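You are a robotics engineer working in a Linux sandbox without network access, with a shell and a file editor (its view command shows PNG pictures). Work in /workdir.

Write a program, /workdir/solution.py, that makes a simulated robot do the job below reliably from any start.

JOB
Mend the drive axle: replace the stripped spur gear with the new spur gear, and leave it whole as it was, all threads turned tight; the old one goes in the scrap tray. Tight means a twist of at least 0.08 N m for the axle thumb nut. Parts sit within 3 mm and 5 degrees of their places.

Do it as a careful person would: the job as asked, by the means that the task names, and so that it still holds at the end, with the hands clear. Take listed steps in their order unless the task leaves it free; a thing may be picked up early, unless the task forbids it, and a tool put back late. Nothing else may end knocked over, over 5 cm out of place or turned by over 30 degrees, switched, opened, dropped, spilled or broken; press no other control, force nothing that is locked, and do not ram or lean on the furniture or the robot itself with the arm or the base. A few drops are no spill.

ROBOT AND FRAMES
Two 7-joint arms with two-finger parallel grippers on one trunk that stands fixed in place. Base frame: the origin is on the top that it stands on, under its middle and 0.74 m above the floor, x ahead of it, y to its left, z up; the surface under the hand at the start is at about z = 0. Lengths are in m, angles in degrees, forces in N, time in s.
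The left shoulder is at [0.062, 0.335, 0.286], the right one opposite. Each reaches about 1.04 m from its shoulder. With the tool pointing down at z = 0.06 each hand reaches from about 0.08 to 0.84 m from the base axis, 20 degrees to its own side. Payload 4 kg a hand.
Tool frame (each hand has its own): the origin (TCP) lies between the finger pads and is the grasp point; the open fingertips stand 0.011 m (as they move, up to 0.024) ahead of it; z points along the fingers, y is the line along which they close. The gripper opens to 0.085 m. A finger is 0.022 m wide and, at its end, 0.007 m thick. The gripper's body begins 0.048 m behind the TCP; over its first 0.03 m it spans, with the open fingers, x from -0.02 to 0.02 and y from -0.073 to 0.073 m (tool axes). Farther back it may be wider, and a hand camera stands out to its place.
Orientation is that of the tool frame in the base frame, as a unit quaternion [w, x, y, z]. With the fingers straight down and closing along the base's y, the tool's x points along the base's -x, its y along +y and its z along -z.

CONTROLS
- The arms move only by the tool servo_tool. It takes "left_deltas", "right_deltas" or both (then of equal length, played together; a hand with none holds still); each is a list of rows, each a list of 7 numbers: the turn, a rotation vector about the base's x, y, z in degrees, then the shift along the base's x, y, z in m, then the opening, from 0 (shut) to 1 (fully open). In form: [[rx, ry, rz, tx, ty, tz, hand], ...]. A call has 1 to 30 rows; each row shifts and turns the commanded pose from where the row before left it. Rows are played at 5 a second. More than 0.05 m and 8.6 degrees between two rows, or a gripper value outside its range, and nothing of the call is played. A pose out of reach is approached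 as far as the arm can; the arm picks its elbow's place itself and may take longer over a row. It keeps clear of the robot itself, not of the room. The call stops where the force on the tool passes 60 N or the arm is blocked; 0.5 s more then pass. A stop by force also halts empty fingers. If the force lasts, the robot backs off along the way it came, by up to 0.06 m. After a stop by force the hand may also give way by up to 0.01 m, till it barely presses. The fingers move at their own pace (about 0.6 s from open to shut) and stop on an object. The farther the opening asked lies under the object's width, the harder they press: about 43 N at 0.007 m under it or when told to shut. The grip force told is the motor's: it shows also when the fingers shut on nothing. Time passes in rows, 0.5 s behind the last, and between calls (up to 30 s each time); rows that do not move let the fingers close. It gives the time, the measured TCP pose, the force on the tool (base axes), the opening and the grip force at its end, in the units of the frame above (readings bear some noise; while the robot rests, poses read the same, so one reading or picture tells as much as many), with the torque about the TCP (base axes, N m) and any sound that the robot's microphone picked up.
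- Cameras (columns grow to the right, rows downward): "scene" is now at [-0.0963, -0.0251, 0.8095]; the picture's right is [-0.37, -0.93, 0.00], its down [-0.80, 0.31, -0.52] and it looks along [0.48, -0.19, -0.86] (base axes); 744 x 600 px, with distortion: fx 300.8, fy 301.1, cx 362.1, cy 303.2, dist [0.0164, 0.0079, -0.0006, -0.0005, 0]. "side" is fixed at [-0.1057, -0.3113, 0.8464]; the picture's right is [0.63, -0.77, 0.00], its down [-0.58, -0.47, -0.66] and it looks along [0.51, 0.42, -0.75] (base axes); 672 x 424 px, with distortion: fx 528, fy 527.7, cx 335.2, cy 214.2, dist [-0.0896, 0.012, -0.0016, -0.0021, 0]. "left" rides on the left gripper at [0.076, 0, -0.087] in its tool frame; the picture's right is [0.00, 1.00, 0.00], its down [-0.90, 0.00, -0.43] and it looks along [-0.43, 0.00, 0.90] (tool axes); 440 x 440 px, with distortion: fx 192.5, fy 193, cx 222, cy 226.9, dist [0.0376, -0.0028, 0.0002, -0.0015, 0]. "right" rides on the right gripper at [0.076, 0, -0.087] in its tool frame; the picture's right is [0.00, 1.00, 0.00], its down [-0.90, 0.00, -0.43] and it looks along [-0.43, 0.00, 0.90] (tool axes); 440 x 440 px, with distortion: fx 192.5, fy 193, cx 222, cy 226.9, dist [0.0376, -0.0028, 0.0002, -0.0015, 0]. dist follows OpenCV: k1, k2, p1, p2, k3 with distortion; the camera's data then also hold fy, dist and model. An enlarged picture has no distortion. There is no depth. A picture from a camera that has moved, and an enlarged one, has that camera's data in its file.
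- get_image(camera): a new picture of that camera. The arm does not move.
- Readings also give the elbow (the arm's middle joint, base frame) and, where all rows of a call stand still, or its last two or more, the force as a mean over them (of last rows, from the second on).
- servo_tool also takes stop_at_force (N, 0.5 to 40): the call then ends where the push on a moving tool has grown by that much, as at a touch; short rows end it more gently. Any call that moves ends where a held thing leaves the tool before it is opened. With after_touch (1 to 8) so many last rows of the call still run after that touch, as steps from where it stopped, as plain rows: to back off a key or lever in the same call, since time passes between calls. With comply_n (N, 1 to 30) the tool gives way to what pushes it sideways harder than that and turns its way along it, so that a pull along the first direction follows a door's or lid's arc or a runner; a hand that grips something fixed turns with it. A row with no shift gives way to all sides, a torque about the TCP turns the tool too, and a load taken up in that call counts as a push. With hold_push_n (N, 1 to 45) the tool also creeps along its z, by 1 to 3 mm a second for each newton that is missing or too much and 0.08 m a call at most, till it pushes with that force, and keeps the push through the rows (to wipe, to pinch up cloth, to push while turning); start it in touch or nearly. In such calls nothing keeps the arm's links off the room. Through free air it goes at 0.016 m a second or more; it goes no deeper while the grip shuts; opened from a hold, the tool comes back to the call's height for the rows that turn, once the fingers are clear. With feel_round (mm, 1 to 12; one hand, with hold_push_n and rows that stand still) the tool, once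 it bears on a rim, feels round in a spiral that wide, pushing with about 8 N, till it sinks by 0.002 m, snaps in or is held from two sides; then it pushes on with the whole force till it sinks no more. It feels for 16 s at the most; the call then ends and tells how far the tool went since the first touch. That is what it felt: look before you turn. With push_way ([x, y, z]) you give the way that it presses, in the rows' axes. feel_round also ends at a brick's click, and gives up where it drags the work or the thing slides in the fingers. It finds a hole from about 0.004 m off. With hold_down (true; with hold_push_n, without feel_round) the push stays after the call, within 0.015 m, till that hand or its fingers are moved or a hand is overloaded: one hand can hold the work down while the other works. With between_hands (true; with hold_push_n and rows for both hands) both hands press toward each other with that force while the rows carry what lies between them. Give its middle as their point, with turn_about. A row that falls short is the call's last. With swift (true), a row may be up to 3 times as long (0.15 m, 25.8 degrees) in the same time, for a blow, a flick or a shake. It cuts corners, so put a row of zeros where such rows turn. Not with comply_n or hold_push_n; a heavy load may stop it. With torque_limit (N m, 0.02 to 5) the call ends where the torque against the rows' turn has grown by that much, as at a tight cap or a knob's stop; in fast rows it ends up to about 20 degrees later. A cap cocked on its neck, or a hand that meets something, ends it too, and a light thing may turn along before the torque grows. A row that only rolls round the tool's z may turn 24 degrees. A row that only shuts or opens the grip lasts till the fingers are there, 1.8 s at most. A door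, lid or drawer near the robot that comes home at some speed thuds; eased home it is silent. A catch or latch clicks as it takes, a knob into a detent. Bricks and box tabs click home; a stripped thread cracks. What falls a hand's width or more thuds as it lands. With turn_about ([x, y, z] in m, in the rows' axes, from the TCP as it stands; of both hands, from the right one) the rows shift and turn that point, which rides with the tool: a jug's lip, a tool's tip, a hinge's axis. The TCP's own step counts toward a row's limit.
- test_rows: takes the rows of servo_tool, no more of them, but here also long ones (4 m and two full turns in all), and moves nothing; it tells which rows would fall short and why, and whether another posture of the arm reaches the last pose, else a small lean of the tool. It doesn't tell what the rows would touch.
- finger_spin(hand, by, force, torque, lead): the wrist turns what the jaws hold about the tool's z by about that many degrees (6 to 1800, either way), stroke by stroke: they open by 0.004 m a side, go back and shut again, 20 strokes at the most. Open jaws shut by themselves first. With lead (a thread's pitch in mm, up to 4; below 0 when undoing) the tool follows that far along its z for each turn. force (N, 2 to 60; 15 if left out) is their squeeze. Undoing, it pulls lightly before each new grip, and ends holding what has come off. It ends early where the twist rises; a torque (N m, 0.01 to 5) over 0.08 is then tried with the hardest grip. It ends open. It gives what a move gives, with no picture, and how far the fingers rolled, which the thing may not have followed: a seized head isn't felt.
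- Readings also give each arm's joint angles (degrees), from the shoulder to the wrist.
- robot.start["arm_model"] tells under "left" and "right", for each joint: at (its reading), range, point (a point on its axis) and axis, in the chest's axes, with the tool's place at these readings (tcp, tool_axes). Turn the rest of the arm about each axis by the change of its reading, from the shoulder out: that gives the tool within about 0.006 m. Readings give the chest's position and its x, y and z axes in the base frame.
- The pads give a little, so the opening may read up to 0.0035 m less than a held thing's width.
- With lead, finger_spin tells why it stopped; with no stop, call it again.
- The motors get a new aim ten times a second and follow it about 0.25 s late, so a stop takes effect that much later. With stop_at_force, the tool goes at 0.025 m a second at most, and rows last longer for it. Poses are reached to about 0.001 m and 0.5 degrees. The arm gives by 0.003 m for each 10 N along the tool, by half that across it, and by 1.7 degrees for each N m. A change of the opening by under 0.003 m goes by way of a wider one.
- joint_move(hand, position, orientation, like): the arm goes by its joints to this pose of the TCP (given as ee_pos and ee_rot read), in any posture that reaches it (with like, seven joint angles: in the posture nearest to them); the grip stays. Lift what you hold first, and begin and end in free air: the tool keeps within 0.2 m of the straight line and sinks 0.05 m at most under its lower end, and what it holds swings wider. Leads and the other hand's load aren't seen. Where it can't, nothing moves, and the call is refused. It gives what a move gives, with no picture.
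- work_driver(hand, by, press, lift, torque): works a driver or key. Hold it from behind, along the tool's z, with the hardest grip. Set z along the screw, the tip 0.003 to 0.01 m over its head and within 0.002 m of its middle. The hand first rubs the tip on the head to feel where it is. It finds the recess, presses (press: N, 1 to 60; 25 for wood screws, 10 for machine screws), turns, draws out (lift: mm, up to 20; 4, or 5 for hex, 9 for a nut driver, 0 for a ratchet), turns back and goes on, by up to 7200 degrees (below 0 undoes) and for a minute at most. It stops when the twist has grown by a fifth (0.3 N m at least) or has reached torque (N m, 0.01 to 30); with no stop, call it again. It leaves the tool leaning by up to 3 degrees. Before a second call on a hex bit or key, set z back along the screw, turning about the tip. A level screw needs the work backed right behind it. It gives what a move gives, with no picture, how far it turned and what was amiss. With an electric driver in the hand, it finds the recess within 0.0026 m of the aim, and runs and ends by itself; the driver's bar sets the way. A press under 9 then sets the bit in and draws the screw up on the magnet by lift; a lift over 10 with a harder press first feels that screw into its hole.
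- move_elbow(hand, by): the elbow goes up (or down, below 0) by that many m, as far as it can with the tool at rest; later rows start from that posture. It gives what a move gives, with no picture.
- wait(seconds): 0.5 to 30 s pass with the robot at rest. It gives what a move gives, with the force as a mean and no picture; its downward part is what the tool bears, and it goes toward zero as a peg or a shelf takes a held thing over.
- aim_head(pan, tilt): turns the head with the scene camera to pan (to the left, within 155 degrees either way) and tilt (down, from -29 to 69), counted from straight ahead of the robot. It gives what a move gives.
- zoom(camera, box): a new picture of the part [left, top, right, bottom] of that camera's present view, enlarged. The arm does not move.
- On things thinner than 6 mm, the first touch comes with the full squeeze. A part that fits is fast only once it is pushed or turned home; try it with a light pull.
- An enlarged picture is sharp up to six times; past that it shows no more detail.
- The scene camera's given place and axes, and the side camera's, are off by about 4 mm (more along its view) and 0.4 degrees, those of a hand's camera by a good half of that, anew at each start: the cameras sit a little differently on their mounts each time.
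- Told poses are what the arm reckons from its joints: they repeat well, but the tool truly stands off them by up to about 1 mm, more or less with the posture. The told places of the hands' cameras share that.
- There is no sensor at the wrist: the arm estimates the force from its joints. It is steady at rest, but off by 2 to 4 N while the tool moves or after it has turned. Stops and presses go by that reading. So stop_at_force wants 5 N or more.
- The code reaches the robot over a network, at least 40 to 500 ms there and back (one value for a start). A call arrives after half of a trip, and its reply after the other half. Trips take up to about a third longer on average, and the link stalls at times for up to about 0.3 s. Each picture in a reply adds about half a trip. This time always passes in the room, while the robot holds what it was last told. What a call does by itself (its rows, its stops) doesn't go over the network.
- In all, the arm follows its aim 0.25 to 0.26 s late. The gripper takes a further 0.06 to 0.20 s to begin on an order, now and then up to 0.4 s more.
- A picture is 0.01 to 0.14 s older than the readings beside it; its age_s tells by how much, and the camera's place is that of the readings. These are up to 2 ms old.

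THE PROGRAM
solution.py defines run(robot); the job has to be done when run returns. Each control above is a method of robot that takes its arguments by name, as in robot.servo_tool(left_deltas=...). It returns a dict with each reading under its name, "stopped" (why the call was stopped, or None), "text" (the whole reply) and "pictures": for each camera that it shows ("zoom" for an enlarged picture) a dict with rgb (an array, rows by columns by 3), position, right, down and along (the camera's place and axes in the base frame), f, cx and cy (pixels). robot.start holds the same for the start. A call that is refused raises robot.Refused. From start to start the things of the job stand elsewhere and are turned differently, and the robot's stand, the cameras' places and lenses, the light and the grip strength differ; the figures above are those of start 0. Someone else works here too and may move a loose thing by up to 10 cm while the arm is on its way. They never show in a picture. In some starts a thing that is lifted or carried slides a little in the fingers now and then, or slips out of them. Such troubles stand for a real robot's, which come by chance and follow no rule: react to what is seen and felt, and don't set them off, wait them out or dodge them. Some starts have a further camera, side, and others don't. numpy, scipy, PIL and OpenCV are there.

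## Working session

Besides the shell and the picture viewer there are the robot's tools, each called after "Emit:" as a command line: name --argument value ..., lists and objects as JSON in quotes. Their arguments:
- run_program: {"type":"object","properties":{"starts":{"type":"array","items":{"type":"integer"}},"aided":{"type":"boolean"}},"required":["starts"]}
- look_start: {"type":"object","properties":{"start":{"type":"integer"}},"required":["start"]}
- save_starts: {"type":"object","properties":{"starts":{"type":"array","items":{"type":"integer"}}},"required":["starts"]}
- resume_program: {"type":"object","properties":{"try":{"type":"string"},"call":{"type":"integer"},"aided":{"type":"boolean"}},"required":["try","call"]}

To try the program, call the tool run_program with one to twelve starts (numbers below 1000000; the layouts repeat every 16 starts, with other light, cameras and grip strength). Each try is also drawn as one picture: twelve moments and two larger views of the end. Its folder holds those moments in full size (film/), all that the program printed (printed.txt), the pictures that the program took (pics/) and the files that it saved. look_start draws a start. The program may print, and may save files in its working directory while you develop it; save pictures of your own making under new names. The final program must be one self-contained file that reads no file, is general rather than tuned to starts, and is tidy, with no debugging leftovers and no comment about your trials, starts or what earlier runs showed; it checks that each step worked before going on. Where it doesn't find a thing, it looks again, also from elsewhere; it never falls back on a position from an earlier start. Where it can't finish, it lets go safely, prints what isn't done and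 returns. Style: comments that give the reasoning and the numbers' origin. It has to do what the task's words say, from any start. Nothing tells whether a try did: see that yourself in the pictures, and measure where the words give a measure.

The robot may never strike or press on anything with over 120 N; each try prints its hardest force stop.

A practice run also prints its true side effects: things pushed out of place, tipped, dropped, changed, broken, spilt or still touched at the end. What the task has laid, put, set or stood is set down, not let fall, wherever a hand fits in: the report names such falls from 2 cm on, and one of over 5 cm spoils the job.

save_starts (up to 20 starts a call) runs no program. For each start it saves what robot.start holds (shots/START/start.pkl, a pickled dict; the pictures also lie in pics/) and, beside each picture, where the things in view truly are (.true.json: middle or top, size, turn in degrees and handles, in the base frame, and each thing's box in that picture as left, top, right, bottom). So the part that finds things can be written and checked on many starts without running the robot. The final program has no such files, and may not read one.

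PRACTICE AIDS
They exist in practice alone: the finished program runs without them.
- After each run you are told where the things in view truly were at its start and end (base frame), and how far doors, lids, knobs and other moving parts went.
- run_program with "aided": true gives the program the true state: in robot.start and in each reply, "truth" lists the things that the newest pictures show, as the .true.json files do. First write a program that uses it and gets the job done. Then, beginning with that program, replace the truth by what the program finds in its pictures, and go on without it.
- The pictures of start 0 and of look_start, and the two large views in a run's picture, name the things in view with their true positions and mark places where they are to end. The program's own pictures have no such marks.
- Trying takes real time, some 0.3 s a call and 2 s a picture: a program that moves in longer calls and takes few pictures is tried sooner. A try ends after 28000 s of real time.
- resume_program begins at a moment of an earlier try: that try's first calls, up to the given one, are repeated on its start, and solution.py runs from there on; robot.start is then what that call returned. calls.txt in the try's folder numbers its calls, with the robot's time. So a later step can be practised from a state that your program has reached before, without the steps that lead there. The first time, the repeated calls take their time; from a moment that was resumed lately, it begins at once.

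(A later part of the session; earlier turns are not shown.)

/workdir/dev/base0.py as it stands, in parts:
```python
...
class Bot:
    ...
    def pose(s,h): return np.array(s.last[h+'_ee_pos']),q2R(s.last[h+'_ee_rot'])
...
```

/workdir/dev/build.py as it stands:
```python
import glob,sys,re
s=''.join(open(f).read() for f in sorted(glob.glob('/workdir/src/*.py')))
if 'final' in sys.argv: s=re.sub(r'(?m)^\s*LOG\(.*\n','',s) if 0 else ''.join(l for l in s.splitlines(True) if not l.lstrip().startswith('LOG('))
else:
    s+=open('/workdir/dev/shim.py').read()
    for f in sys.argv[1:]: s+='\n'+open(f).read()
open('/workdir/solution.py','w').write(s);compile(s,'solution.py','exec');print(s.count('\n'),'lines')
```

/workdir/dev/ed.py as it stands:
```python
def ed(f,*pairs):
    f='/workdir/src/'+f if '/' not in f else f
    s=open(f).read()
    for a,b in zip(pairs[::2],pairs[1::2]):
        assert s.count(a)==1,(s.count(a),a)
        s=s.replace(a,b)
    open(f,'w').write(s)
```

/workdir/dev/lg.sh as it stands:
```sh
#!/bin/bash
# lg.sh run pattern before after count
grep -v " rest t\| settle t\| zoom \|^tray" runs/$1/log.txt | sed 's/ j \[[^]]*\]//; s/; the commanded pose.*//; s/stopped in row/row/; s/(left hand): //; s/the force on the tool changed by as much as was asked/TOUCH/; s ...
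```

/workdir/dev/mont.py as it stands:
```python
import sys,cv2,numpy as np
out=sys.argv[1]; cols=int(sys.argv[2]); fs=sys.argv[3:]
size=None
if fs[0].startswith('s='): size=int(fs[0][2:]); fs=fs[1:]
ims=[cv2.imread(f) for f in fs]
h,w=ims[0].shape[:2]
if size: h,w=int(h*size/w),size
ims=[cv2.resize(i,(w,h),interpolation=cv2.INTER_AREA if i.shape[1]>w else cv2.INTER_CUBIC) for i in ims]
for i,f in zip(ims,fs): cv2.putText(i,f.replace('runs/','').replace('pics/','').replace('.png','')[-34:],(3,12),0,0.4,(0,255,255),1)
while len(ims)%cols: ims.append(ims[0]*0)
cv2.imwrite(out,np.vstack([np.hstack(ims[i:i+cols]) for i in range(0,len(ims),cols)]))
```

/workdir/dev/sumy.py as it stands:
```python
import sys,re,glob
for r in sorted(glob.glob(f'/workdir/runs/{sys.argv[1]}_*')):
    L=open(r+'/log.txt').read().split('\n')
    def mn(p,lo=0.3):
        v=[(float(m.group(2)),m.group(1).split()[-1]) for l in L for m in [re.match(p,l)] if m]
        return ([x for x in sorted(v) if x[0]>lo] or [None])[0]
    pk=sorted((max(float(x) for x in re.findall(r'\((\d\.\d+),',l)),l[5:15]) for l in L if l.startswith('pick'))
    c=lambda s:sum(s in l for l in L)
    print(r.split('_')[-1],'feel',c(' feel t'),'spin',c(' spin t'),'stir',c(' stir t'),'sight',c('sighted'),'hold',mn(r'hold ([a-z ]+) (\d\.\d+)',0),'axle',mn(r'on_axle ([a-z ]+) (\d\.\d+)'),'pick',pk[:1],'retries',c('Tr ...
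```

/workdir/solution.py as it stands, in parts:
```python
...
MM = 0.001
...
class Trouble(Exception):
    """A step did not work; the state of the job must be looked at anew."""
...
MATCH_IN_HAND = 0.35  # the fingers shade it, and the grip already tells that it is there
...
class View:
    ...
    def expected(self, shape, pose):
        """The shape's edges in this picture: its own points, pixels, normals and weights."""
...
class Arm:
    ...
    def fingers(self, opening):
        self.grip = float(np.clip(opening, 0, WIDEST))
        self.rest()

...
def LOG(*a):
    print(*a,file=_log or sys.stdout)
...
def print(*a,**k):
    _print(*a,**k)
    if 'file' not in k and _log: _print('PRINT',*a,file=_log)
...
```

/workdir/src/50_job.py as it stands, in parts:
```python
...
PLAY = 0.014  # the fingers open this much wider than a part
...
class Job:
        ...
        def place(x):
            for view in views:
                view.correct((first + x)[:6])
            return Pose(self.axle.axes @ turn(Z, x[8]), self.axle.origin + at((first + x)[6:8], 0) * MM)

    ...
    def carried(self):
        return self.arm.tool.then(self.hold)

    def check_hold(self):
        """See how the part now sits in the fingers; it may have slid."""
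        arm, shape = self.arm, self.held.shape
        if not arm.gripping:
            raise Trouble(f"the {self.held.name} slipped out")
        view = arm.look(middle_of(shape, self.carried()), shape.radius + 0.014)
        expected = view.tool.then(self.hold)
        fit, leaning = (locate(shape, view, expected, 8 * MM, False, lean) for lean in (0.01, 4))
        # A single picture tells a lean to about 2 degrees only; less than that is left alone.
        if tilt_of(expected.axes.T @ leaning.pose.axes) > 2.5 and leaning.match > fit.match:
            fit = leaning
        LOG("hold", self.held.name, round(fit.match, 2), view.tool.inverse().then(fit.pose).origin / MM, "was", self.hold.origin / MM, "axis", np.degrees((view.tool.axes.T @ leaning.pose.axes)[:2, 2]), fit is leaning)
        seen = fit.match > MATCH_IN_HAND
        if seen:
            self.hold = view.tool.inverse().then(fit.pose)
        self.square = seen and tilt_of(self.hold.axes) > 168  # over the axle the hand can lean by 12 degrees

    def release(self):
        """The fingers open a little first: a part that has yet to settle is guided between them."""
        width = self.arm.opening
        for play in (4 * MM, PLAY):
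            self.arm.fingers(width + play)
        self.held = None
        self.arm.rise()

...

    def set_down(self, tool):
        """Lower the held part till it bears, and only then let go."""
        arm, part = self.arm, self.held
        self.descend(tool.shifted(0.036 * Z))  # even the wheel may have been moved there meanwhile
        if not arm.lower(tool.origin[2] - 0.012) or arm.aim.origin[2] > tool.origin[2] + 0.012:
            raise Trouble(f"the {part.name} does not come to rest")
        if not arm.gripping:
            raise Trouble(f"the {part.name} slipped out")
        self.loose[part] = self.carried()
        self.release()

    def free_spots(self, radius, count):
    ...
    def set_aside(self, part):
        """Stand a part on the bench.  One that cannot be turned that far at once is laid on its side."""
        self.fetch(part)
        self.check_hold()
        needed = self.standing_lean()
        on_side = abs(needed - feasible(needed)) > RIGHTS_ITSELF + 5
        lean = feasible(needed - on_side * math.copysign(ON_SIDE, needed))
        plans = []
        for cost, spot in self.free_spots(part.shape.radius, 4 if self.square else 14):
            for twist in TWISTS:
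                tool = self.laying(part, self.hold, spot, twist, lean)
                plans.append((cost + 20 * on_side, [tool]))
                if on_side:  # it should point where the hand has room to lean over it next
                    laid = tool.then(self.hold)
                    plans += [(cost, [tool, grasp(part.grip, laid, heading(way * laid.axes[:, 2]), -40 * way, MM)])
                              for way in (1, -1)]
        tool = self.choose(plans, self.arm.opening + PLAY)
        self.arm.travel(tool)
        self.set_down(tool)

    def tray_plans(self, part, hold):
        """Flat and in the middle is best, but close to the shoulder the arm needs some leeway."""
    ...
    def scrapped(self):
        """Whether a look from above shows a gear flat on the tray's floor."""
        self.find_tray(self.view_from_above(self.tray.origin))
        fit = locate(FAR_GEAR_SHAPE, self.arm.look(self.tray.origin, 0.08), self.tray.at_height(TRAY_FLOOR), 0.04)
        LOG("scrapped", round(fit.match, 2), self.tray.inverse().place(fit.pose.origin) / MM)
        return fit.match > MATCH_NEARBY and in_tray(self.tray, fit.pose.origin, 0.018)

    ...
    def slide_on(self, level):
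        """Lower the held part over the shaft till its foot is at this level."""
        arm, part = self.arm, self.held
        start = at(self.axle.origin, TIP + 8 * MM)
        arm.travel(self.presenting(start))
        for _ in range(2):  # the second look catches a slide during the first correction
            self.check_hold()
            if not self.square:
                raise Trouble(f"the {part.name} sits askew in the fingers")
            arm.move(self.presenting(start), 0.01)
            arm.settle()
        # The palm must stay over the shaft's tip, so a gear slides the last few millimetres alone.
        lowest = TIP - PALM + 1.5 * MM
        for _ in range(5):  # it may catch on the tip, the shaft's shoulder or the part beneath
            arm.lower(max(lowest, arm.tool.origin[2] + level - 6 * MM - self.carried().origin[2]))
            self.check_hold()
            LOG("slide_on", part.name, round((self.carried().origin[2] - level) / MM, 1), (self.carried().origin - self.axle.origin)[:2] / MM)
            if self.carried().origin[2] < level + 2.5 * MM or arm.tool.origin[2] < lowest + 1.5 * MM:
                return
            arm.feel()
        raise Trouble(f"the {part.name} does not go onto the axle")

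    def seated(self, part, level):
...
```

Emit:
run_program --starts '[268001,488412,813821,261310,680671,1600,3202,4803,6404,8006,9609,11211]' --aided true

```text
start 268001: the program ran to its end; ended at 1008 s after 432 calls; force stops 0; side effects: none; picture: runs/026_start268001/film.png
truly, at the start (base frame, m): new spur gear middle [0.275, -0.211, 0.005], turned 56.0 degrees; drive hub middle [0.277, -0.07, 0.07], turned -90.0 degrees; foam wheel middle [0.277, -0.07, 0.089], turned -90.0 degrees; thrust cone middle [0.277, -0.07, 0.109], turned -90.0 degrees; axle thumb nut middle [0.277, -0.07, 0.122], turned -90.0 degrees; stripped spur gear middle [0.277, -0.07, 0.055], turned -90.0 degrees; scrap top [0.297, 0.095, 0.004], turned -87.0 degrees; scrap tray middle [0.297, 0.095, 0.013], turned -87.0 degrees; drive axle leaflet middle [0.512, -0.142, 0.133], turned -86.0 degrees; cross brace middle [0.362, 0.32, 0.004], turned -85.0 degrees; bumper plate middle [0.414, 0.355, 0.004], turned -93.0 degrees; upper wishbone middle [0.28, 0.296, 0.004], turned -94.0 degrees; kingpin spring middle [0.352, 0.395, 0.006], turned -90.0 degrees
truly, at the end (base frame, m): new spur gear middle [0.277, -0.07, 0.055], turned 46.0 degrees; drive hub middle [0.277, -0.07, 0.07], turned -91.0 degrees; foam wheel middle [0.278, -0.07, 0.089], turned -90.0 degrees; thrust cone middle [0.277, -0.07, 0.109], turned -91.0 degrees; axle thumb nut middle [0.277, -0.07, 0.122], turned -122.0 degrees; stripped spur gear middle [0.3, 0.099, 0.009], turned -73.0 degrees; scrap top [0.297, 0.095, 0.004], turned -87.0 degrees; scrap tray middle [0.297, 0.095, 0.013], turned -87.0 degrees; upper wishbone middle [0.28, 0.296, 0.004], turned -94.0 degrees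; lower wishbone middle [0.194, 0.326, 0.023], turned -87.0 degrees; cross brace middle [0.362, 0.32, 0.004], turned -85.0 degrees; right steering block middle [0.278, 0.386, 0.009], turned -95.0 degrees; bumper plate middle [0.414, 0.355, 0.004], turned -93.0 degrees; kingpin spring middle [0.352, 0.395, 0.006], turned -90.0 degrees; riser block middle [0.192, 0.41, 0.004], turned -86.0 degrees; drive axle leaflet middle [0.512, -0.142, 0.133], turned -86.0 degrees
The axle is mended and the stripped gear lies in the scrap tray.

start 488412: the program ran to its end; ended at 1032 s after 420 calls; force stops 0; side effects: none; picture: runs/026_start488412/film.png
truly, at the start (base frame, m): new spur gear middle [0.304, -0.244, 0.005], turned 160.0 degrees; foam wheel middle [0.277, -0.12, 0.089], turned -90.0 degrees; thrust cone middle [0.277, -0.12, 0.109], turned -90.0 degrees; axle thumb nut middle [0.277, -0.12, 0.122], turned -90.0 degrees; stripped spur gear middle [0.277, -0.12, 0.055], turned -90.0 degrees; scrap top [0.183, -0.185, 0.004], turned -164.0 degrees; drive axle leaflet middle [0.538, -0.105, 0.133], turned -93.0 degrees; blue pit towel middle [0.291, -0.687, 0.021], its own corners [[0.255, -0.649, 0.001], [0.205, -0.758, 0.002], [0.441, -0.692, 0.001], [0.302, -0.578, 0.001]], 26% lying open; scrap tray middle [0.183, -0.185, 0.013], turned -164.0 degrees
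truly, at the end (base frame, m): new spur gear middle [0.277, -0.12, 0.055], turned -179.0 degrees; foam wheel middle [0.278, -0.12, 0.089], turned -90.0 degrees; thrust cone middle [0.277, -0.12, 0.109], turned -91.0 degrees; axle thumb nut middle [0.277, -0.12, 0.122], turned -125.0 degrees; stripped spur gear middle [0.185, -0.184, 0.009], turned -42.0 degrees; scrap top [0.183, -0.185, 0.004], turned -164.0 degrees; scrap tray middle [0.183, -0.185, 0.013], turned -164.0 degrees; drive axle leaflet middle [0.538, -0.105, 0.133], turned -93.0 degrees
The axle is mended and the stripped gear lies in the scrap tray.

start 813821: the program ran to its end; ended at 1155 s after 481 calls; force stops 0; side effects: none; picture: runs/026_start813821/film.png
truly, at the start (base frame, m): new spur gear middle [0.25, -0.065, 0.005], turned -175.0 degrees; foam wheel middle [0.377, -0.07, 0.089], turned -90.0 degrees; thrust cone middle [0.377, -0.07, 0.109], turned -90.0 degrees; axle thumb nut middle [0.377, -0.07, 0.122], turned -90.0 degrees; stripped spur gear middle [0.377, -0.07, 0.055], turned -90.0 degrees; scrap top [0.397, 0.095, 0.004], turned -87.0 degrees; scrap tray middle [0.397, 0.095, 0.013], turned -87.0 degrees; upper wishbone middle [0.38, 0.296, 0.004], turned -94.0 degrees; cross brace middle [0.462, 0.32, 0.004], turned -85.0 degrees; drive axle leaflet middle [0.619, -0.162, 0.133], turned -97.0 degrees; bumper plate middle [0.514, 0.355, 0.004], turned -93.0 degrees; lower wishbone middle [0.293, 0.326, 0.023], turned -87.0 degrees; kingpin spring middle [0.452, 0.395, 0.006], turned -90.0 degrees; right steering block middle [0.378, 0.386, 0.009], turned -95.0 degrees; riser block middle [0.292, 0.41, 0.004], turned -86.0 degrees
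truly, at the end (base frame, m): new spur gear middle [0.377, -0.07, 0.055], turned -179.0 degrees; foam wheel middle [0.376, -0.07, 0.089], turned -91.0 degrees; thrust cone middle [0.377, -0.07, 0.109], turned -86.0 degrees; axle thumb nut middle [0.377, -0.07, 0.122], turned 142.0 degrees; stripped spur gear middle [0.401, 0.095, 0.009], turned -74.0 degrees; scrap top [0.397, 0.095, 0.004], turned -87.0 degrees; scrap tray middle [0.397, 0.095, 0.013], turned -87.0 degrees; upper wishbone middle [0.38, 0.296, 0.004], turned -94.0 degrees; lower wishbone middle [0.293, 0.326, 0.023], turned -87.0 degrees; cross brace middle [0.462, 0.32, 0.004], turned -85.0 degrees; right steering block middle [0.378, 0.386, 0.009], turned -95.0 degrees; riser block middle [0.292, 0.41, 0.004], turned -86.0 degrees; kingpin spring middle [0.452, 0.395, 0.006], turned -90.0 degrees; bumper plate middle [0.514, 0.355, 0.004], turned -93.0 degrees; thumb nut middle [0.277, 0.465, 0.006], turned -90.0 degrees
Trying again: the arm did not get there (stopped in row 2 (left hand): the held thing left the tool; the commanded pose is now the measured one).
The axle is mended and the stripped gear lies in the scrap tray.

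start 261310: the program ran to its end; ended at 1056 s after 442 calls; force stops 0; side effects: none; picture: runs/026_start261310/film.png
truly, at the start (base frame, m): new spur gear middle [0.317, -0.078, 0.005], turned -38.0 degrees; foam wheel middle [0.175, 0.005, 0.089], turned -45.0 degrees; thrust cone middle [0.175, 0.005, 0.109], turned -45.0 degrees; axle thumb nut middle [0.175, 0.005, 0.122], turned -45.0 degrees; stripped spur gear middle [0.175, 0.005, 0.055], turned -45.0 degrees; scrap top [0.124, -0.085, 0.004], turned 37.0 degrees; drive axle leaflet middle [0.34, 0.172, 0.133], turned -44.0 degrees; blue pit towel middle [0.585, -0.386, 0.021], its own corners [[0.533, -0.385, 0.001], [0.574, -0.498, 0.002], [0.695, -0.284, 0.001], [0.517, -0.302, 0.001]], 26% lying open; folded club t-shirt middle [0.362, -0.547, 0.031], turned -44.0 degrees; folded club t-shirt middle [0.361, -0.542, 0.01], turned -46.0 degrees
truly, at the end (base frame, m): new spur gear middle [0.174, 0.005, 0.055], turned -45.0 degrees; foam wheel middle [0.175, 0.004, 0.089], turned -45.0 degrees; thrust cone middle [0.175, 0.005, 0.109], turned -44.0 degrees; axle thumb nut middle [0.175, 0.005, 0.122], turned -161.0 degrees; stripped spur gear middle [0.126, -0.085, 0.009], turned -25.0 degrees; scrap top [0.124, -0.085, 0.004], turned 37.0 degrees; scrap tray middle [0.124, -0.085, 0.013], turned 37.0 degrees; drive axle leaflet middle [0.34, 0.172, 0.133], turned -44.0 degrees; upper wishbone middle [-0.082, 0.266, 0.004], turned -49.0 degrees
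The axle is mended and the stripped gear lies in the scrap tray.

start 680671: the program ran to its end; ended at 1062 s after 439 calls; force stops 0; side effects: none; picture: runs/026_start680671/film.png
truly, at the start (base frame, m): new spur gear middle [0.198, -0.213, 0.005], turned -38.0 degrees; foam wheel middle [0.277, -0.07, 0.089], turned -90.0 degrees; thrust cone middle [0.277, -0.07, 0.109], turned -90.0 degrees; axle thumb nut middle [0.277, -0.07, 0.122], turned -90.0 degrees; stripped spur gear middle [0.277, -0.07, 0.055], turned -90.0 degrees; scrap top [0.297, 0.095, 0.004], turned -87.0 degrees; drive axle leaflet middle [0.491, -0.08, 0.133], turned -88.0 degrees; scrap tray middle [0.297, 0.095, 0.013], turned -87.0 degrees; cross brace middle [0.362, 0.32, 0.004], turned -85.0 degrees; upper wishbone middle [0.28, 0.296, 0.004], turned -94.0 degrees
truly, at the end (base frame, m): new spur gear middle [0.277, -0.07, 0.055], turned -45.0 degrees; foam wheel middle [0.277, -0.069, 0.089], turned -90.0 degrees; thrust cone middle [0.277, -0.07, 0.109], turned -90.0 degrees; axle thumb nut middle [0.277, -0.07, 0.122], turned -122.0 degrees; stripped spur gear middle [0.296, 0.098, 0.009], turned -89.0 degrees; scrap top [0.297, 0.095, 0.004], turned -87.0 degrees; scrap tray middle [0.297, 0.095, 0.013], turned -87.0 degrees; upper wishbone middle [0.28, 0.296, 0.004], turned -94.0 degrees; lower wishbone middle [0.193, 0.326, 0.023], turned -87.0 degrees; cross brace middle [0.362, 0.32, 0.004], turned -85.0 degrees; right steering block middle [0.278, 0.386, 0.009], turned -95.0 degrees; riser block middle [0.192, 0.41, 0.004], turned -86.0 degrees; kingpin spring middle [0.352, 0.395, 0.006], turned -90.0 degrees; bumper plate middle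 [0.414, 0.355, 0.004], turned -93.0 degrees; drive axle leaflet middle [0.491, -0.08, 0.133], turned -88.0 degrees; thumb nut middle [0.177, 0.465, 0.006], turned -90.0 degrees
The axle is mended and the stripped gear lies in the scrap tray.

start 1600: the program ran to its end; ended at 1158 s after 427 calls; force stops 0; side effects: none; picture: runs/026_start1600/film.png
truly, at the start (base frame, m): new spur gear middle [0.26, 0.032, 0.005], turned 86.0 degrees; foam wheel middle [0.377, -0.07, 0.089], turned -90.0 degrees; thrust cone middle [0.377, -0.07, 0.109], turned -90.0 degrees; axle thumb nut middle [0.377, -0.07, 0.122], turned -90.0 degrees; stripped spur gear middle [0.377, -0.07, 0.055], turned -90.0 degrees; scrap top [0.397, 0.095, 0.004], turned -87.0 degrees; scrap tray middle [0.397, 0.095, 0.013], turned -87.0 degrees; drive axle leaflet middle [0.609, -0.025, 0.133], turned -98.0 degrees; upper wishbone middle [0.38, 0.296, 0.004], turned -94.0 degrees; cross brace middle [0.462, 0.32, 0.004], turned -85.0 degrees; lower wishbone middle [0.293, 0.326, 0.023], turned -87.0 degrees
truly, at the end (base frame, m): new spur gear middle [0.377, -0.07, 0.055], turned 89.0 degrees; foam wheel middle [0.377, -0.069, 0.089], turned -90.0 degrees; thrust cone middle [0.377, -0.07, 0.109], turned -88.0 degrees; axle thumb nut middle [0.377, -0.07, 0.122], turned 158.0 degrees; stripped spur gear middle [0.392, 0.095, 0.009], turned -15.0 degrees; scrap top [0.397, 0.095, 0.004], turned -87.0 degrees; scrap tray middle [0.397, 0.095, 0.013], turned -87.0 degrees; upper wishbone middle [0.38, 0.296, 0.004], turned -94.0 degrees; lower wishbone middle [0.293, 0.326, 0.023], turned -87.0 degrees; cross brace middle [0.462, 0.32, 0.004], turned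 -85.0 degrees; drive axle leaflet middle [0.609, -0.025, 0.133], turned -98.0 degrees; right steering block middle [0.378, 0.386, 0.009], turned -95.0 degrees; riser block middle [0.292, 0.41, 0.004], turned -86.0 degrees; kingpin spring middle [0.452, 0.395, 0.006], turned -90.0 degrees; bumper plate middle [0.514, 0.355, 0.004], turned -93.0 degrees; thumb nut middle [0.277, 0.465, 0.006], turned -90.0 degrees
The axle is mended and the stripped gear lies in the scrap tray.

start 3202: the program ran to its end; ended at 963 s after 433 calls; force stops 0; side effects: none; picture: runs/026_start3202/film.png
truly, at the start (base frame, m): new spur gear middle [0.282, -0.051, 0.005], turned -91.0 degrees; foam wheel middle [0.277, -0.12, 0.089], turned -90.0 degrees; thrust cone middle [0.277, -0.12, 0.109], turned -90.0 degrees; axle thumb nut middle [0.277, -0.12, 0.122], turned -90.0 degrees; stripped spur gear middle [0.277, -0.12, 0.055], turned -90.0 degrees; scrap top [0.28, -0.235, 0.004], turned -19.0 degrees; drive axle leaflet middle [0.508, 0.003, 0.133], turned -85.0 degrees; blue pit towel middle [0.291, -0.687, 0.021], its own corners [[0.255, -0.649, 0.001], [0.205, -0.758, 0.002], [0.441, -0.692, 0.001], [0.302, -0.578, 0.001]], 26% lying open
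truly, at the end (base frame, m): new spur gear middle [0.277, -0.12, 0.055], turned -88.0 degrees; foam wheel middle [0.277, -0.121, 0.089], turned -90.0 degrees; thrust cone middle [0.277, -0.12, 0.109], turned -90.0 degrees; axle thumb nut middle [0.277, -0.12, 0.122], turned 107.0 degrees; stripped spur gear middle [0.279, -0.233, 0.009], turned 160.0 degrees; scrap top [0.28, -0.235, 0.004], turned -19.0 degrees; scrap tray middle [0.28, -0.235, 0.013], turned -19.0 degrees; drive axle leaflet middle [0.508, 0.003, 0.133], turned -85.0 degrees
The axle is mended and the stripped gear lies in the scrap tray.

start 4803: the program ran to its end; ended at 1035 s after 433 calls; force stops 0; side effects: none; picture: runs/026_start4803/film.png
truly, at the start (base frame, m): new spur gear middle [0.35, -0.268, 0.005], turned 35.0 degrees; foam wheel middle [0.327, -0.07, 0.089], turned -90.0 degrees; thrust cone middle [0.327, -0.07, 0.109], turned -90.0 degrees; axle thumb nut middle [0.327, -0.07, 0.122], turned -90.0 degrees; stripped spur gear middle [0.327, -0.07, 0.055], turned -90.0 degrees; scrap top [0.347, 0.095, 0.004], turned -87.0 degrees; drive axle leaflet middle [0.561, 0.039, 0.133], turned -85.0 degrees; scrap tray middle [0.347, 0.095, 0.013], turned -87.0 degrees
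truly, at the end (base frame, m): new spur gear middle [0.327, -0.07, 0.055], turned 45.0 degrees; foam wheel middle [0.326, -0.07, 0.089], turned -90.0 degrees; thrust cone middle [0.327, -0.07, 0.109], turned -90.0 degrees; axle thumb nut middle [0.327, -0.07, 0.122], turned 63.0 degrees; stripped spur gear middle [0.345, 0.095, 0.009], turned -87.0 degrees; scrap top [0.347, 0.095, 0.004], turned -87.0 degrees; scrap tray middle [0.347, 0.095, 0.013], turned -87.0 degrees; upper wishbone middle [0.33, 0.296, 0.004], turned -94.0 degrees; lower wishbone middle [0.244, 0.326, 0.023], turned -87.0 degrees; drive axle leaflet middle [0.561, 0.039, 0.133], turned -85.0 degrees; cross brace middle [0.412, 0.32, 0.004], turned -85.0 degrees; right steering block middle [0.328, 0.386, 0.009], turned -95.0 degrees; riser block middle [0.242, 0.41, 0.004], turned -86.0 degrees; kingpin spring middle [0.402, 0.395, 0.006], turned -90.0 degrees; bumper plate middle [0.464, 0.355, 0.004], turned -93.0 degrees; thumb nut middle [0.227, 0.465, 0.006], turned -90.0 degrees
The axle is mended and the stripped gear lies in the scrap tray.

start 6404: the program ran to its end; ended at 1070 s after 447 calls; force stops 0; side effects: none; picture: runs/026_start6404/film.png
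truly, at the start (base frame, m): new spur gear middle [0.46, -0.146, 0.005], turned -131.0 degrees; foam wheel middle [0.377, -0.12, 0.089], turned -90.0 degrees; thrust cone middle [0.377, -0.12, 0.109], turned -90.0 degrees; axle thumb nut middle [0.377, -0.12, 0.122], turned -90.0 degrees; stripped spur gear middle [0.377, -0.12, 0.055], turned -90.0 degrees; scrap top [0.397, 0.045, 0.004], turned -87.0 degrees; drive axle leaflet middle [0.624, -0.035, 0.133], turned -86.0 degrees; scrap tray middle [0.397, 0.045, 0.013], turned -87.0 degrees
truly, at the end (base frame, m): new spur gear middle [0.377, -0.12, 0.055], turned -135.0 degrees; foam wheel middle [0.377, -0.12, 0.089], turned -90.0 degrees; thrust cone middle [0.377, -0.12, 0.109], turned -88.0 degrees; axle thumb nut middle [0.377, -0.12, 0.122], turned 154.0 degrees; stripped spur gear middle [0.395, 0.045, 0.009], turned -29.0 degrees; scrap top [0.397, 0.045, 0.004], turned -87.0 degrees; scrap tray middle [0.397, 0.045, 0.013], turned -87.0 degrees; upper wishbone middle [0.38, 0.246, 0.004], turned -94.0 degrees; lower wishbone middle [0.294, 0.276, 0.023], turned -87.0 degrees; cross brace middle [0.462, 0.27, 0.004], turned -85.0 degrees; drive axle leaflet middle [0.624, -0.035, 0.133], turned -86.0 degrees; right steering block middle [0.378, 0.336, 0.009], turned -95.0 degrees; riser block middle [0.292, 0.36, 0.004], turned -86.0 degrees; kingpin spring middle [0.452, 0.345, 0.006], turned -90.0 degrees; bumper plate middle [0.514, 0.305, 0.004], turned -93.0 degrees; thumb nut middle [0.277, 0.415, 0.006], turned -90.0 degrees
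The axle is mended and the stripped gear lies in the scrap tray.

start 8006: the program ran to its end; ended at 1054 s after 459 calls; force stops 0; side effects: none; picture: runs/026_start8006/film.png
truly, at the start (base frame, m): new spur gear middle [0.228, -0.254, 0.005], turned 69.0 degrees; foam wheel middle [0.175, 0.005, 0.089], turned -45.0 degrees; thrust cone middle [0.175, 0.005, 0.109], turned -45.0 degrees; axle thumb nut middle [0.175, 0.005, 0.122], turned -45.0 degrees; stripped spur gear middle [0.175, 0.005, 0.055], turned -45.0 degrees; scrap top [0.072, 0.136, 0.004], turned -42.0 degrees; drive axle leaflet middle [0.364, 0.165, 0.133], turned -47.0 degrees; blue pit towel middle [0.585, -0.386, 0.021], its own corners [[0.533, -0.385, 0.001], [0.574, -0.498, 0.002], [0.695, -0.284, 0.001], [0.517, -0.302, 0.001]], 26% lying open; folded club t-shirt middle [0.362, -0.547, 0.031], turned -44.0 degrees; scrap tray middle [0.072, 0.136, 0.013], turned -42.0 degrees; folded club t-shirt middle [0.361, -0.542, 0.01], turned -46.0 degrees
truly, at the end (base frame, m): new spur gear middle [0.174, 0.005, 0.055], turned 91.0 degrees; foam wheel middle [0.174, 0.005, 0.089], turned -45.0 degrees; thrust cone middle [0.175, 0.005, 0.109], turned -45.0 degrees; axle thumb nut middle [0.175, 0.005, 0.122], turned -162.0 degrees; stripped spur gear middle [0.069, 0.119, 0.009], turned 15.0 degrees; scrap top [0.068, 0.13, 0.004], turned -42.0 degrees; scrap tray middle [0.068, 0.13, 0.013], turned -42.0 degrees; upper wishbone middle [-0.082, 0.266, 0.004], turned -49.0 degrees; lower wishbone middle [-0.164, 0.226, 0.023], turned -42.0 degrees; cross brace middle [-0.041, 0.341, 0.004], turned -40.0 degrees; right steering block middle [-0.147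, 0.328, 0.009], turned -50.0 degrees; riser block middle [-0.225, 0.284, 0.004], turned -41.0 degrees; kingpin spring middle [-0.101, 0.387, 0.006], turned -45.0 degrees; bumper plate middle [-0.029, 0.402, 0.004], turned -48.0 degrees; drive axle leaflet middle [0.364, 0.165, 0.133], turned -47.0 degrees; thumb nut middle [-0.274, 0.313, 0.006], turned -45.0 degrees
The axle is mended and the stripped gear lies in the scrap tray.

start 9609: the program ran to its end; ended at 964 s after 426 calls; force stops 0; side effects: none; picture: runs/026_start9609/film.png
truly, at the start (base frame, m): new spur gear middle [0.191, -0.159, 0.005], turned 93.0 degrees; foam wheel middle [0.277, -0.07, 0.089], turned -90.0 degrees; thrust cone middle [0.277, -0.07, 0.109], turned -90.0 degrees; axle thumb nut middle [0.277, -0.07, 0.122], turned -90.0 degrees; stripped spur gear middle [0.277, -0.07, 0.055], turned -90.0 degrees; scrap top [0.297, 0.095, 0.004], turned -87.0 degrees; drive axle leaflet middle [0.517, -0.06, 0.133], turned -95.0 degrees; scrap tray middle [0.297, 0.095, 0.013], turned -87.0 degrees
truly, at the end (base frame, m): new spur gear middle [0.277, -0.07, 0.055], turned 89.0 degrees; foam wheel middle [0.276, -0.07, 0.089], turned -90.0 degrees; thrust cone middle [0.277, -0.07, 0.109], turned -90.0 degrees; axle thumb nut middle [0.277, -0.07, 0.122], turned -123.0 degrees; stripped spur gear middle [0.293, 0.096, 0.009], turned -74.0 degrees; scrap top [0.297, 0.095, 0.004], turned -87.0 degrees; scrap tray middle [0.297, 0.095, 0.013], turned -87.0 degrees; upper wishbone middle [0.28, 0.296, 0.004], turned -94.0 degrees; lower wishbone middle [0.193, 0.326, 0.023], turned -87.0 degrees; cross brace middle [0.362, 0.32, 0.004], turned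 -85.0 degrees; right steering block middle [0.278, 0.386, 0.009], turned -95.0 degrees; riser block middle [0.192, 0.41, 0.004], turned -86.0 degrees; kingpin spring middle [0.352, 0.395, 0.006], turned -90.0 degrees; bumper plate middle [0.414, 0.355, 0.004], turned -93.0 degrees; drive axle leaflet middle [0.517, -0.06, 0.133], turned -95.0 degrees
The axle is mended and the stripped gear lies in the scrap tray.

start 11211: the program ran to its end; ended at 1041 s after 442 calls; force stops 0; side effects: none; picture: runs/026_start11211/film.png
truly, at the start (base frame, m): new spur gear middle [0.216, -0.323, 0.005], turned -113.0 degrees; foam wheel middle [0.277, -0.17, 0.089], turned -90.0 degrees; thrust cone middle [0.277, -0.17, 0.109], turned -90.0 degrees; axle thumb nut middle [0.277, -0.17, 0.122], turned -90.0 degrees; stripped spur gear middle [0.277, -0.17, 0.055], turned -90.0 degrees; scrap top [0.297, -0.005, 0.004], turned -87.0 degrees; drive axle leaflet middle [0.515, -0.221, 0.133], turned -85.0 degrees; scrap tray middle [0.297, -0.005, 0.013], turned -87.0 degrees; blue pit towel middle [0.29, -0.737, 0.021], its own corners [[0.254, -0.699, 0.001], [0.204, -0.808, 0.002], [0.441, -0.743, 0.001], [0.302, -0.629, 0.001]], 26% lying open; cross brace middle [0.362, 0.22, 0.004], turned -85.0 degrees; bumper plate middle [0.414, 0.255, 0.004], turned -93.0 degrees
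truly, at the end (base frame, m): new spur gear middle [0.277, -0.17, 0.055], turned -139.0 degrees; foam wheel middle [0.277, -0.17, 0.089], turned -91.0 degrees; thrust cone middle [0.277, -0.17, 0.109], turned -91.0 degrees; axle thumb nut middle [0.277, -0.17, 0.122], turned -157.0 degrees; stripped spur gear middle [0.296, -0.001, 0.009], turned -78.0 degrees; scrap top [0.297, -0.005, 0.004], turned -87.0 degrees; scrap tray middle [0.297, -0.005, 0.013], turned -87.0 degrees; upper wishbone middle [0.28, 0.196, 0.004], turned -94.0 degrees; lower wishbone middle [0.194, 0.226, 0.023], turned -87.0 degrees; cross brace middle [0.362, 0.22, 0.004], turned -85.0 degrees; right steering block middle [0.278, 0.286, 0.009], turned -95.0 degrees; bumper plate middle [0.414, 0.255, 0.004], turned -93.0 degrees; riser block middle [0.192, 0.31, 0.004], turned -86.0 degrees; thumb nut middle [0.177, 0.365, 0.006], turned -90.0 degrees; drive axle leaflet middle [0.515, -0.221, 0.133], turned -85.0 degrees
The axle is mended and the stripped gear lies in the scrap tray.
```

```bash
cd /workdir; python dev/sumy.py 026; for s in 3202 4803; do grep " spin t\|^on_axle thumb\|^slide_on thumb" runs/026_start$s/log.txt | tail -10 | sed 's/.*| //; s/\[ *-\?[0-9].*\]//; s/the twist at the wrist rose to the//' | tr '\n' ';' | cut -c1-520; echo; done; W=125 dev/lg.sh 026_start8006 "^scrapped" 13 0
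```

```text
start11211 feel 0 spin 7 stir 1 sight 1 hold (0.57, 'nut') axle (0.74, 'nut') pick [(0.8, 'thumb nut ')] retries 0
start1600 feel 0 spin 7 stir 1 sight 1 hold (0.58, 'hub') axle (0.77, 'nut') pick [(0.81, 'thumb nut ')] retries 0
start261310 feel 2 spin 7 stir 1 sight 1 hold (0.62, 'hub') axle (0.7, 'nut') pick [(0.8, 'thumb nut ')] retries 0
start268001 feel 2 spin 7 stir 1 sight 1 hold (0.43, 'nut') axle (0.69, 'nut') pick [(0.76, 'drive hub ')] retries 0
start3202 feel 2 spin 7 stir 1 sight 1 hold (0.5, 'hub') axle (0.64, 'nut') pick [(0.77, 'thumb nut ')] retries 0
start4803 feel 1 spin 7 stir 1 sight 1 hold (0.5, 'nut') axle (0.7, 'hub') pick [(0.77, 'thumb nut ')] retries 0
start488412 feel 2 spin 7 stir 1 sight 1 hold (0.42, 'nut') axle (0.63, 'nut') pick [(0.74, 'thumb nut ')] retries 0
start6404 feel 0 spin 7 stir 1 sight 1 hold (0.58, 'nut') axle (0.75, 'nut') pick [(0.77, 'thumb nut ')] retries 0
start680671 feel 0 spin 7 stir 1 sight 1 hold (0.35, 'nut') axle (0.63, 'hub') pick [(0.69, 'thumb nut ')] retries 0
start8006 feel 0 spin 7 stir 1 sight 1 hold (0.54, 'nut') axle (0.71, 'nut') pick [(0.79, 'thumb nut ')] retries 0
start813821 feel 3 spin 7 stir 1 sight 2 hold (0.57, 'nut') axle (0.75, 'nut') pick [(0.8, 'thumb nut ')] retries 1
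start9609 feel 1 spin 7 stir 1 sight 1 hold (0.48, 'nut') axle (0.67, 'nut') pick [(0.78, 'thumb nut ')] retries 0
on_axle thumb nut 0.76  4.94;on_axle thumb nut 0.75  5.06; ['fingers rolled: 900.0', 'strokes: 6'];on_axle thumb nut 0.77  3.52; ['fingers rolled: 900.0', 'strokes: 6'];on_axle thumb nut 0.71  1.52; torque asked for ['fingers rolled: 402.0', 'strokes: 4'];on_axle thumb nut 0.64  0.81; torque asked for ['fingers rolled: 2.0', 'strokes: 2'];on_axle thumb nut 0.66  0.17;

on_axle thumb nut 0.78  5.03;on_axle thumb nut 0.81  5.04; ['fingers rolled: 900.0', 'strokes: 6'];on_axle thumb nut 0.77  2.88; ['fingers rolled: 900.0', 'strokes: 6'];on_axle thumb nut 0.81  1.15; torque asked for ['fingers rolled: 360.0', 'strokes: 4'];on_axle thumb nut 0.8  0.14; torque asked for ['fingers rolled: 2.0', 'strokes: 2'];on_axle thumb nut 0.8  0.08;

 TRUE stripped spur gear [0.174, 0.005, 0.141] -45.0 1
hold stripped gear 0.76 [ 1.57 0.2 22.42] was [ 2.28 0.14 22.37] axis [-23.24 -1.52] False
choose 4.0 [(43, -24, 19.0)] 8
 #189 move t 492.6 [173.7 -1.6 177.8] F [0.4, -1.7, -1.4] o 0.048 g 33.9 | 
 #190 move t 495.0 [ 80.5 119.7 177.8] F [-0.7, -2.2, -0.1] o 0.048 g 32.9 | 
 TRUE stripped spur gear [0.075, 0.124, 0.162] 15.0 1
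 #193 move t 498.6 [ 78.5 119.1 177.6] F [-0.1, -1.4, -0.2] o 0.048 g 33.9 | 
 #194 move t 500.5 [ 78.8 119. 64.4] F [-0.4, -1.7, -1.3] o 0.048 g 33.4 | 
 #195 move t 505.5 [ 78.9 118.7 27.7] F [-1.5, 1.5, 1.5] o 0.048 g 33.9 | row 21 TOUCH
 #198 move t 510.3 [ 79. 119.8 179. ] F [-0.5, 0.1, 0.5] o 0.0616 g 0.1 | 
 #200 move t 513.7 [ 1.5 105.4 220.2] F [-1.0, -0.2, 1.3] o 0.0616 g 0.1 | 
 TRUE stripped spur gear [0.069, 0.119, 0.009] 15.0 0
 TRUE scrap tray [0.068, 0.13, 0.013] -42.0 0
scrapped 0.84 [-8.63 7.33 4. ]
```

```bash
cd /workdir; fs=""; for s in 680671 488412; do r=runs/026_start$s; grep "^hold" $r/log.txt | awk '{printf "%s %s; ", $3,$4}'; echo;  grep "^hold thumb" $r/log.txt | sed 's/  */ /g'; for n in $(grep -B4 "^hold thumb" $r/log.txt | grep -o "#[0-9]* zoom" | tr -dc '0-9\n'); do fs="$fs $r/v$(printf %03d $n)_check_hold.png"; done; done; python dev/mont.py /tmp/m.png 4 s=280 $fs; sed -n 1,40p dev/reg.py
```

```text
nut 0.5; cone 0.72; wheel 0.79; hub 0.6; gear 0.81; gear 0.8; gear 0.79; gear 0.69; hub 0.61; hub 0.62; hub 0.47; wheel 0.83; wheel 0.84; wheel 0.81; cone 0.86; cone 0.81; cone 0.7; nut 0.49; nut 0.35; nut 0.48; 
hold thumb nut 0.5 [ 1.69 -0.18 23.25] was [-0.06 0.45 24.89] axis [-0.9 0.36] False
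hold thumb nut 0.49 [-0.62 -0.39 25.4 ] was [-0.52 -0.23 24.5 ] axis [ 0.97 -0.86] False
hold thumb nut 0.35 [-0.55 -0.42 25.16] was [-0.62 -0.39 25.4 ] axis [-0.86 0.33] False
hold thumb nut 0.48 [-0.67 -0.33 25.33] was [-0.55 -0.42 25.16] axis [-0.58 -0.15] False
nut 0.49; cone 0.77; wheel 0.86; hub 0.58; gear 0.77; gear 0.8; gear 0.78; gear 0.67; hub 0.61; hub 0.6; hub 0.46; wheel 0.89; wheel 0.86; wheel 0.82; cone 0.81; cone 0.77; cone 0.8; cone 0.71; nut 0.49; nut 0.42; nut 0.42; nut 0.5; 
hold thumb nut 0.49 [-0.14 0.94 24.74] was [-0.19 -0.56 25.13] axis [-0.79 -1.04] False
hold thumb nut 0.49 [-0.21 1.29 23.19] was [-0.17 -0.15 24.6 ] axis [ 1.06 -2.92] True
hold thumb nut 0.42 [-0.44 1.33 23.51] was [-0.21 1.29 23.19] axis [-0.93 -2.61] False
hold thumb nut 0.42 [-0.79 1.32 23.94] was [-0.44 1.33 23.51] axis [-0.41 -2.07] False
hold thumb nut 0.5 [-0.29 1.35 23.42] was [-0.79 1.32 23.94] axis [ 1.93 -1.49] False
exec(open('dev/vt.py').read())
for a,b in zip(sys.argv[1::2],sys.argv[2::2]):
    s=''.join(open(f).read() for f in sorted(glob.glob('src/*.py'))) if 's' not in dir() else s
    assert a in s;s=s.replace(a,b)
if len(sys.argv)>1: exec(s)
from collections import defaultdict
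TN={'axle thumb nut':NUT,'thrust cone':CONE,'foam wheel':WHEEL,'drive hub':HUB,'new spur gear':NEW_GEAR,'stripped spur gear':OLD_GEAR}
class A:
    def rest(s): pass
    def look(s,*a): return s.v
j=Job.__new__(Job);j.arm=A();out=[];LOG=lambda *a:out.append(a);R=defaultdict(list)
def target(v):
    c=[(np.linalg.norm(v.pixels(np.array(o['centre']))-v.size/2)+1000*np.linalg.norm(v.eye-o['centre']),n) for n,o in v.truth.items() if n in TN]
    return min(c)[1] if c else None
for f in sorted(glob.glob('runs/01[1245]*/v*check_hold.pkl')):
    v=loadv(f);n=target(v)
    if not n: continue
    o=v.truth[n];p=TN[n]
    if o['tilt']>3 or abs(v.opening-p.grip.width)>.0013 or np.linalg.norm(v.tool.place(.02*Z)-o['centre'])>.015: continue
    e=Pose(UPRIGHT,np.array(o['centre'])-p.shape.height/2*Z)
    ft=locate(p.shape,v,e.shifted(np.array([.001,.001,.001])),8*MM,False)
    R['hold '+n].append([ft.match,apart(ft.pose.origin,e.origin)/MM,(ft.pose.origin-e.origin)[2]/MM])
for f in sorted(glob.glob('runs/01[3-9]*/v*study.pkl')+glob.glob('runs/01[24]*/v*_drop.pkl')+glob.glob('runs/01[2]*/v*_pick*.pkl')):
    v=loadv(f);n=target(v)
    if not n: continue
    o=v.truth[n];p=TN[n]
    if np.linalg.norm(v.pixels(np.array(o['centre']))-v.size/2)>60: continue
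    j.arm.v=v;j.study(p,rests(p,at(o['centre'],0)));r=out[-1][2]
    good=max([m for m,t,_ in r if abs(t-o['tilt'])<10]+[0]);bad=max([m for m,t,_ in r if abs(t-o['tilt'])>=10]+[0])
    R['study '+n+(' fallen' if o['tilt']>5 else '')].append([good,bad,good-bad])
for k in sorted(R): a=np.array(R[k]);print(f'{k:30s}',len(a),'min',a.min(0),'mean',a.mean(0),'max',a.max(0))
```

View /tmp/m.png

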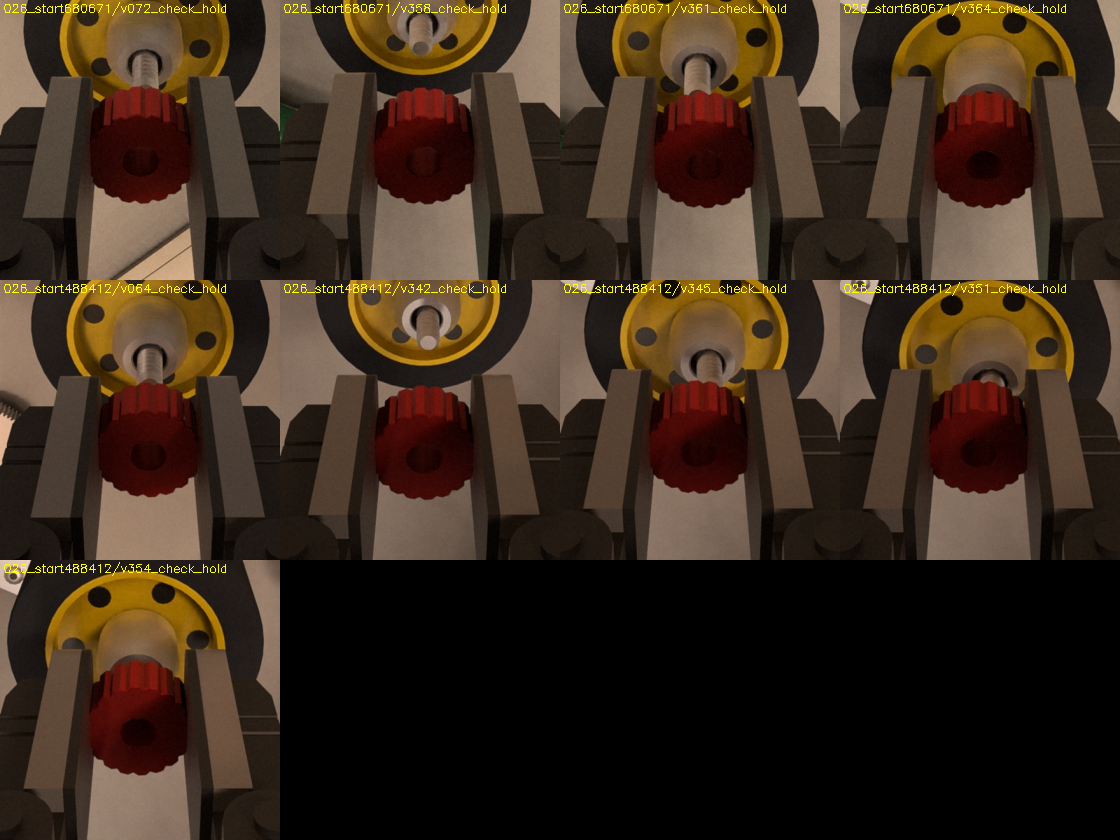

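```bash
cd /workdir; python - <<'E'
import sys; sys.path.insert(0,'dev')
from ed import ed
ed('50_job.py',
'''        seen = fit.match > MATCH_IN_HAND
''','''        # A fainter match will do where it only confirms that the part has stayed in its place.
        stayed = np.linalg.norm(fit.pose.origin - expected.origin) < 3 * MM
        seen = fit.match > MATCH_IN_HAND - 0.1 * stayed
''',
'''    def release(self):
''','''    def release(self, play=PLAY):
''',
'''        for play in (4 * MM, PLAY):
            self.arm.fingers(width + play)
''','''        for gap in (4 * MM, play):
            self.arm.fingers(width + gap)
''',
'''    def set_down(self, tool):
''','''    def set_down(self, tool, play=PLAY):
''',
'''        self.loose[part] = self.carried()
        self.release()
''','''        self.loose[part] = self.carried()
        self.release(play)
''',
'''        self.set_down(tool)
        if not self.scrapped():
''','''        self.set_down(tool, 8 * MM)  # opened wider, the fingers' linkages would meet the rim
        if not self.scrapped():
''',
'''        raise Trouble(f"the {part.name} does not go onto the axle")
''','''        self.square = False  # the next attempt is to begin with a new grip
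        raise Trouble(f"the {part.name} does not go onto the axle")
''')
import random; random.seed(9); print([16*random.randrange(1000,60000)+l for l in (6,2,5,12,13,14,15,1,3,4,8,9)])
E
python dev/build.py final; awk 'length>120{print FNR": "length}' solution.py; grep -c "LOG" solution.py; cp solution.py dev/final_b.py
```

```text
[501494, 658994, 407445, 296108, 161277, 211198, 924655, 725505, 22739, 370756, 543208, 502249]
1540 lines
0
```

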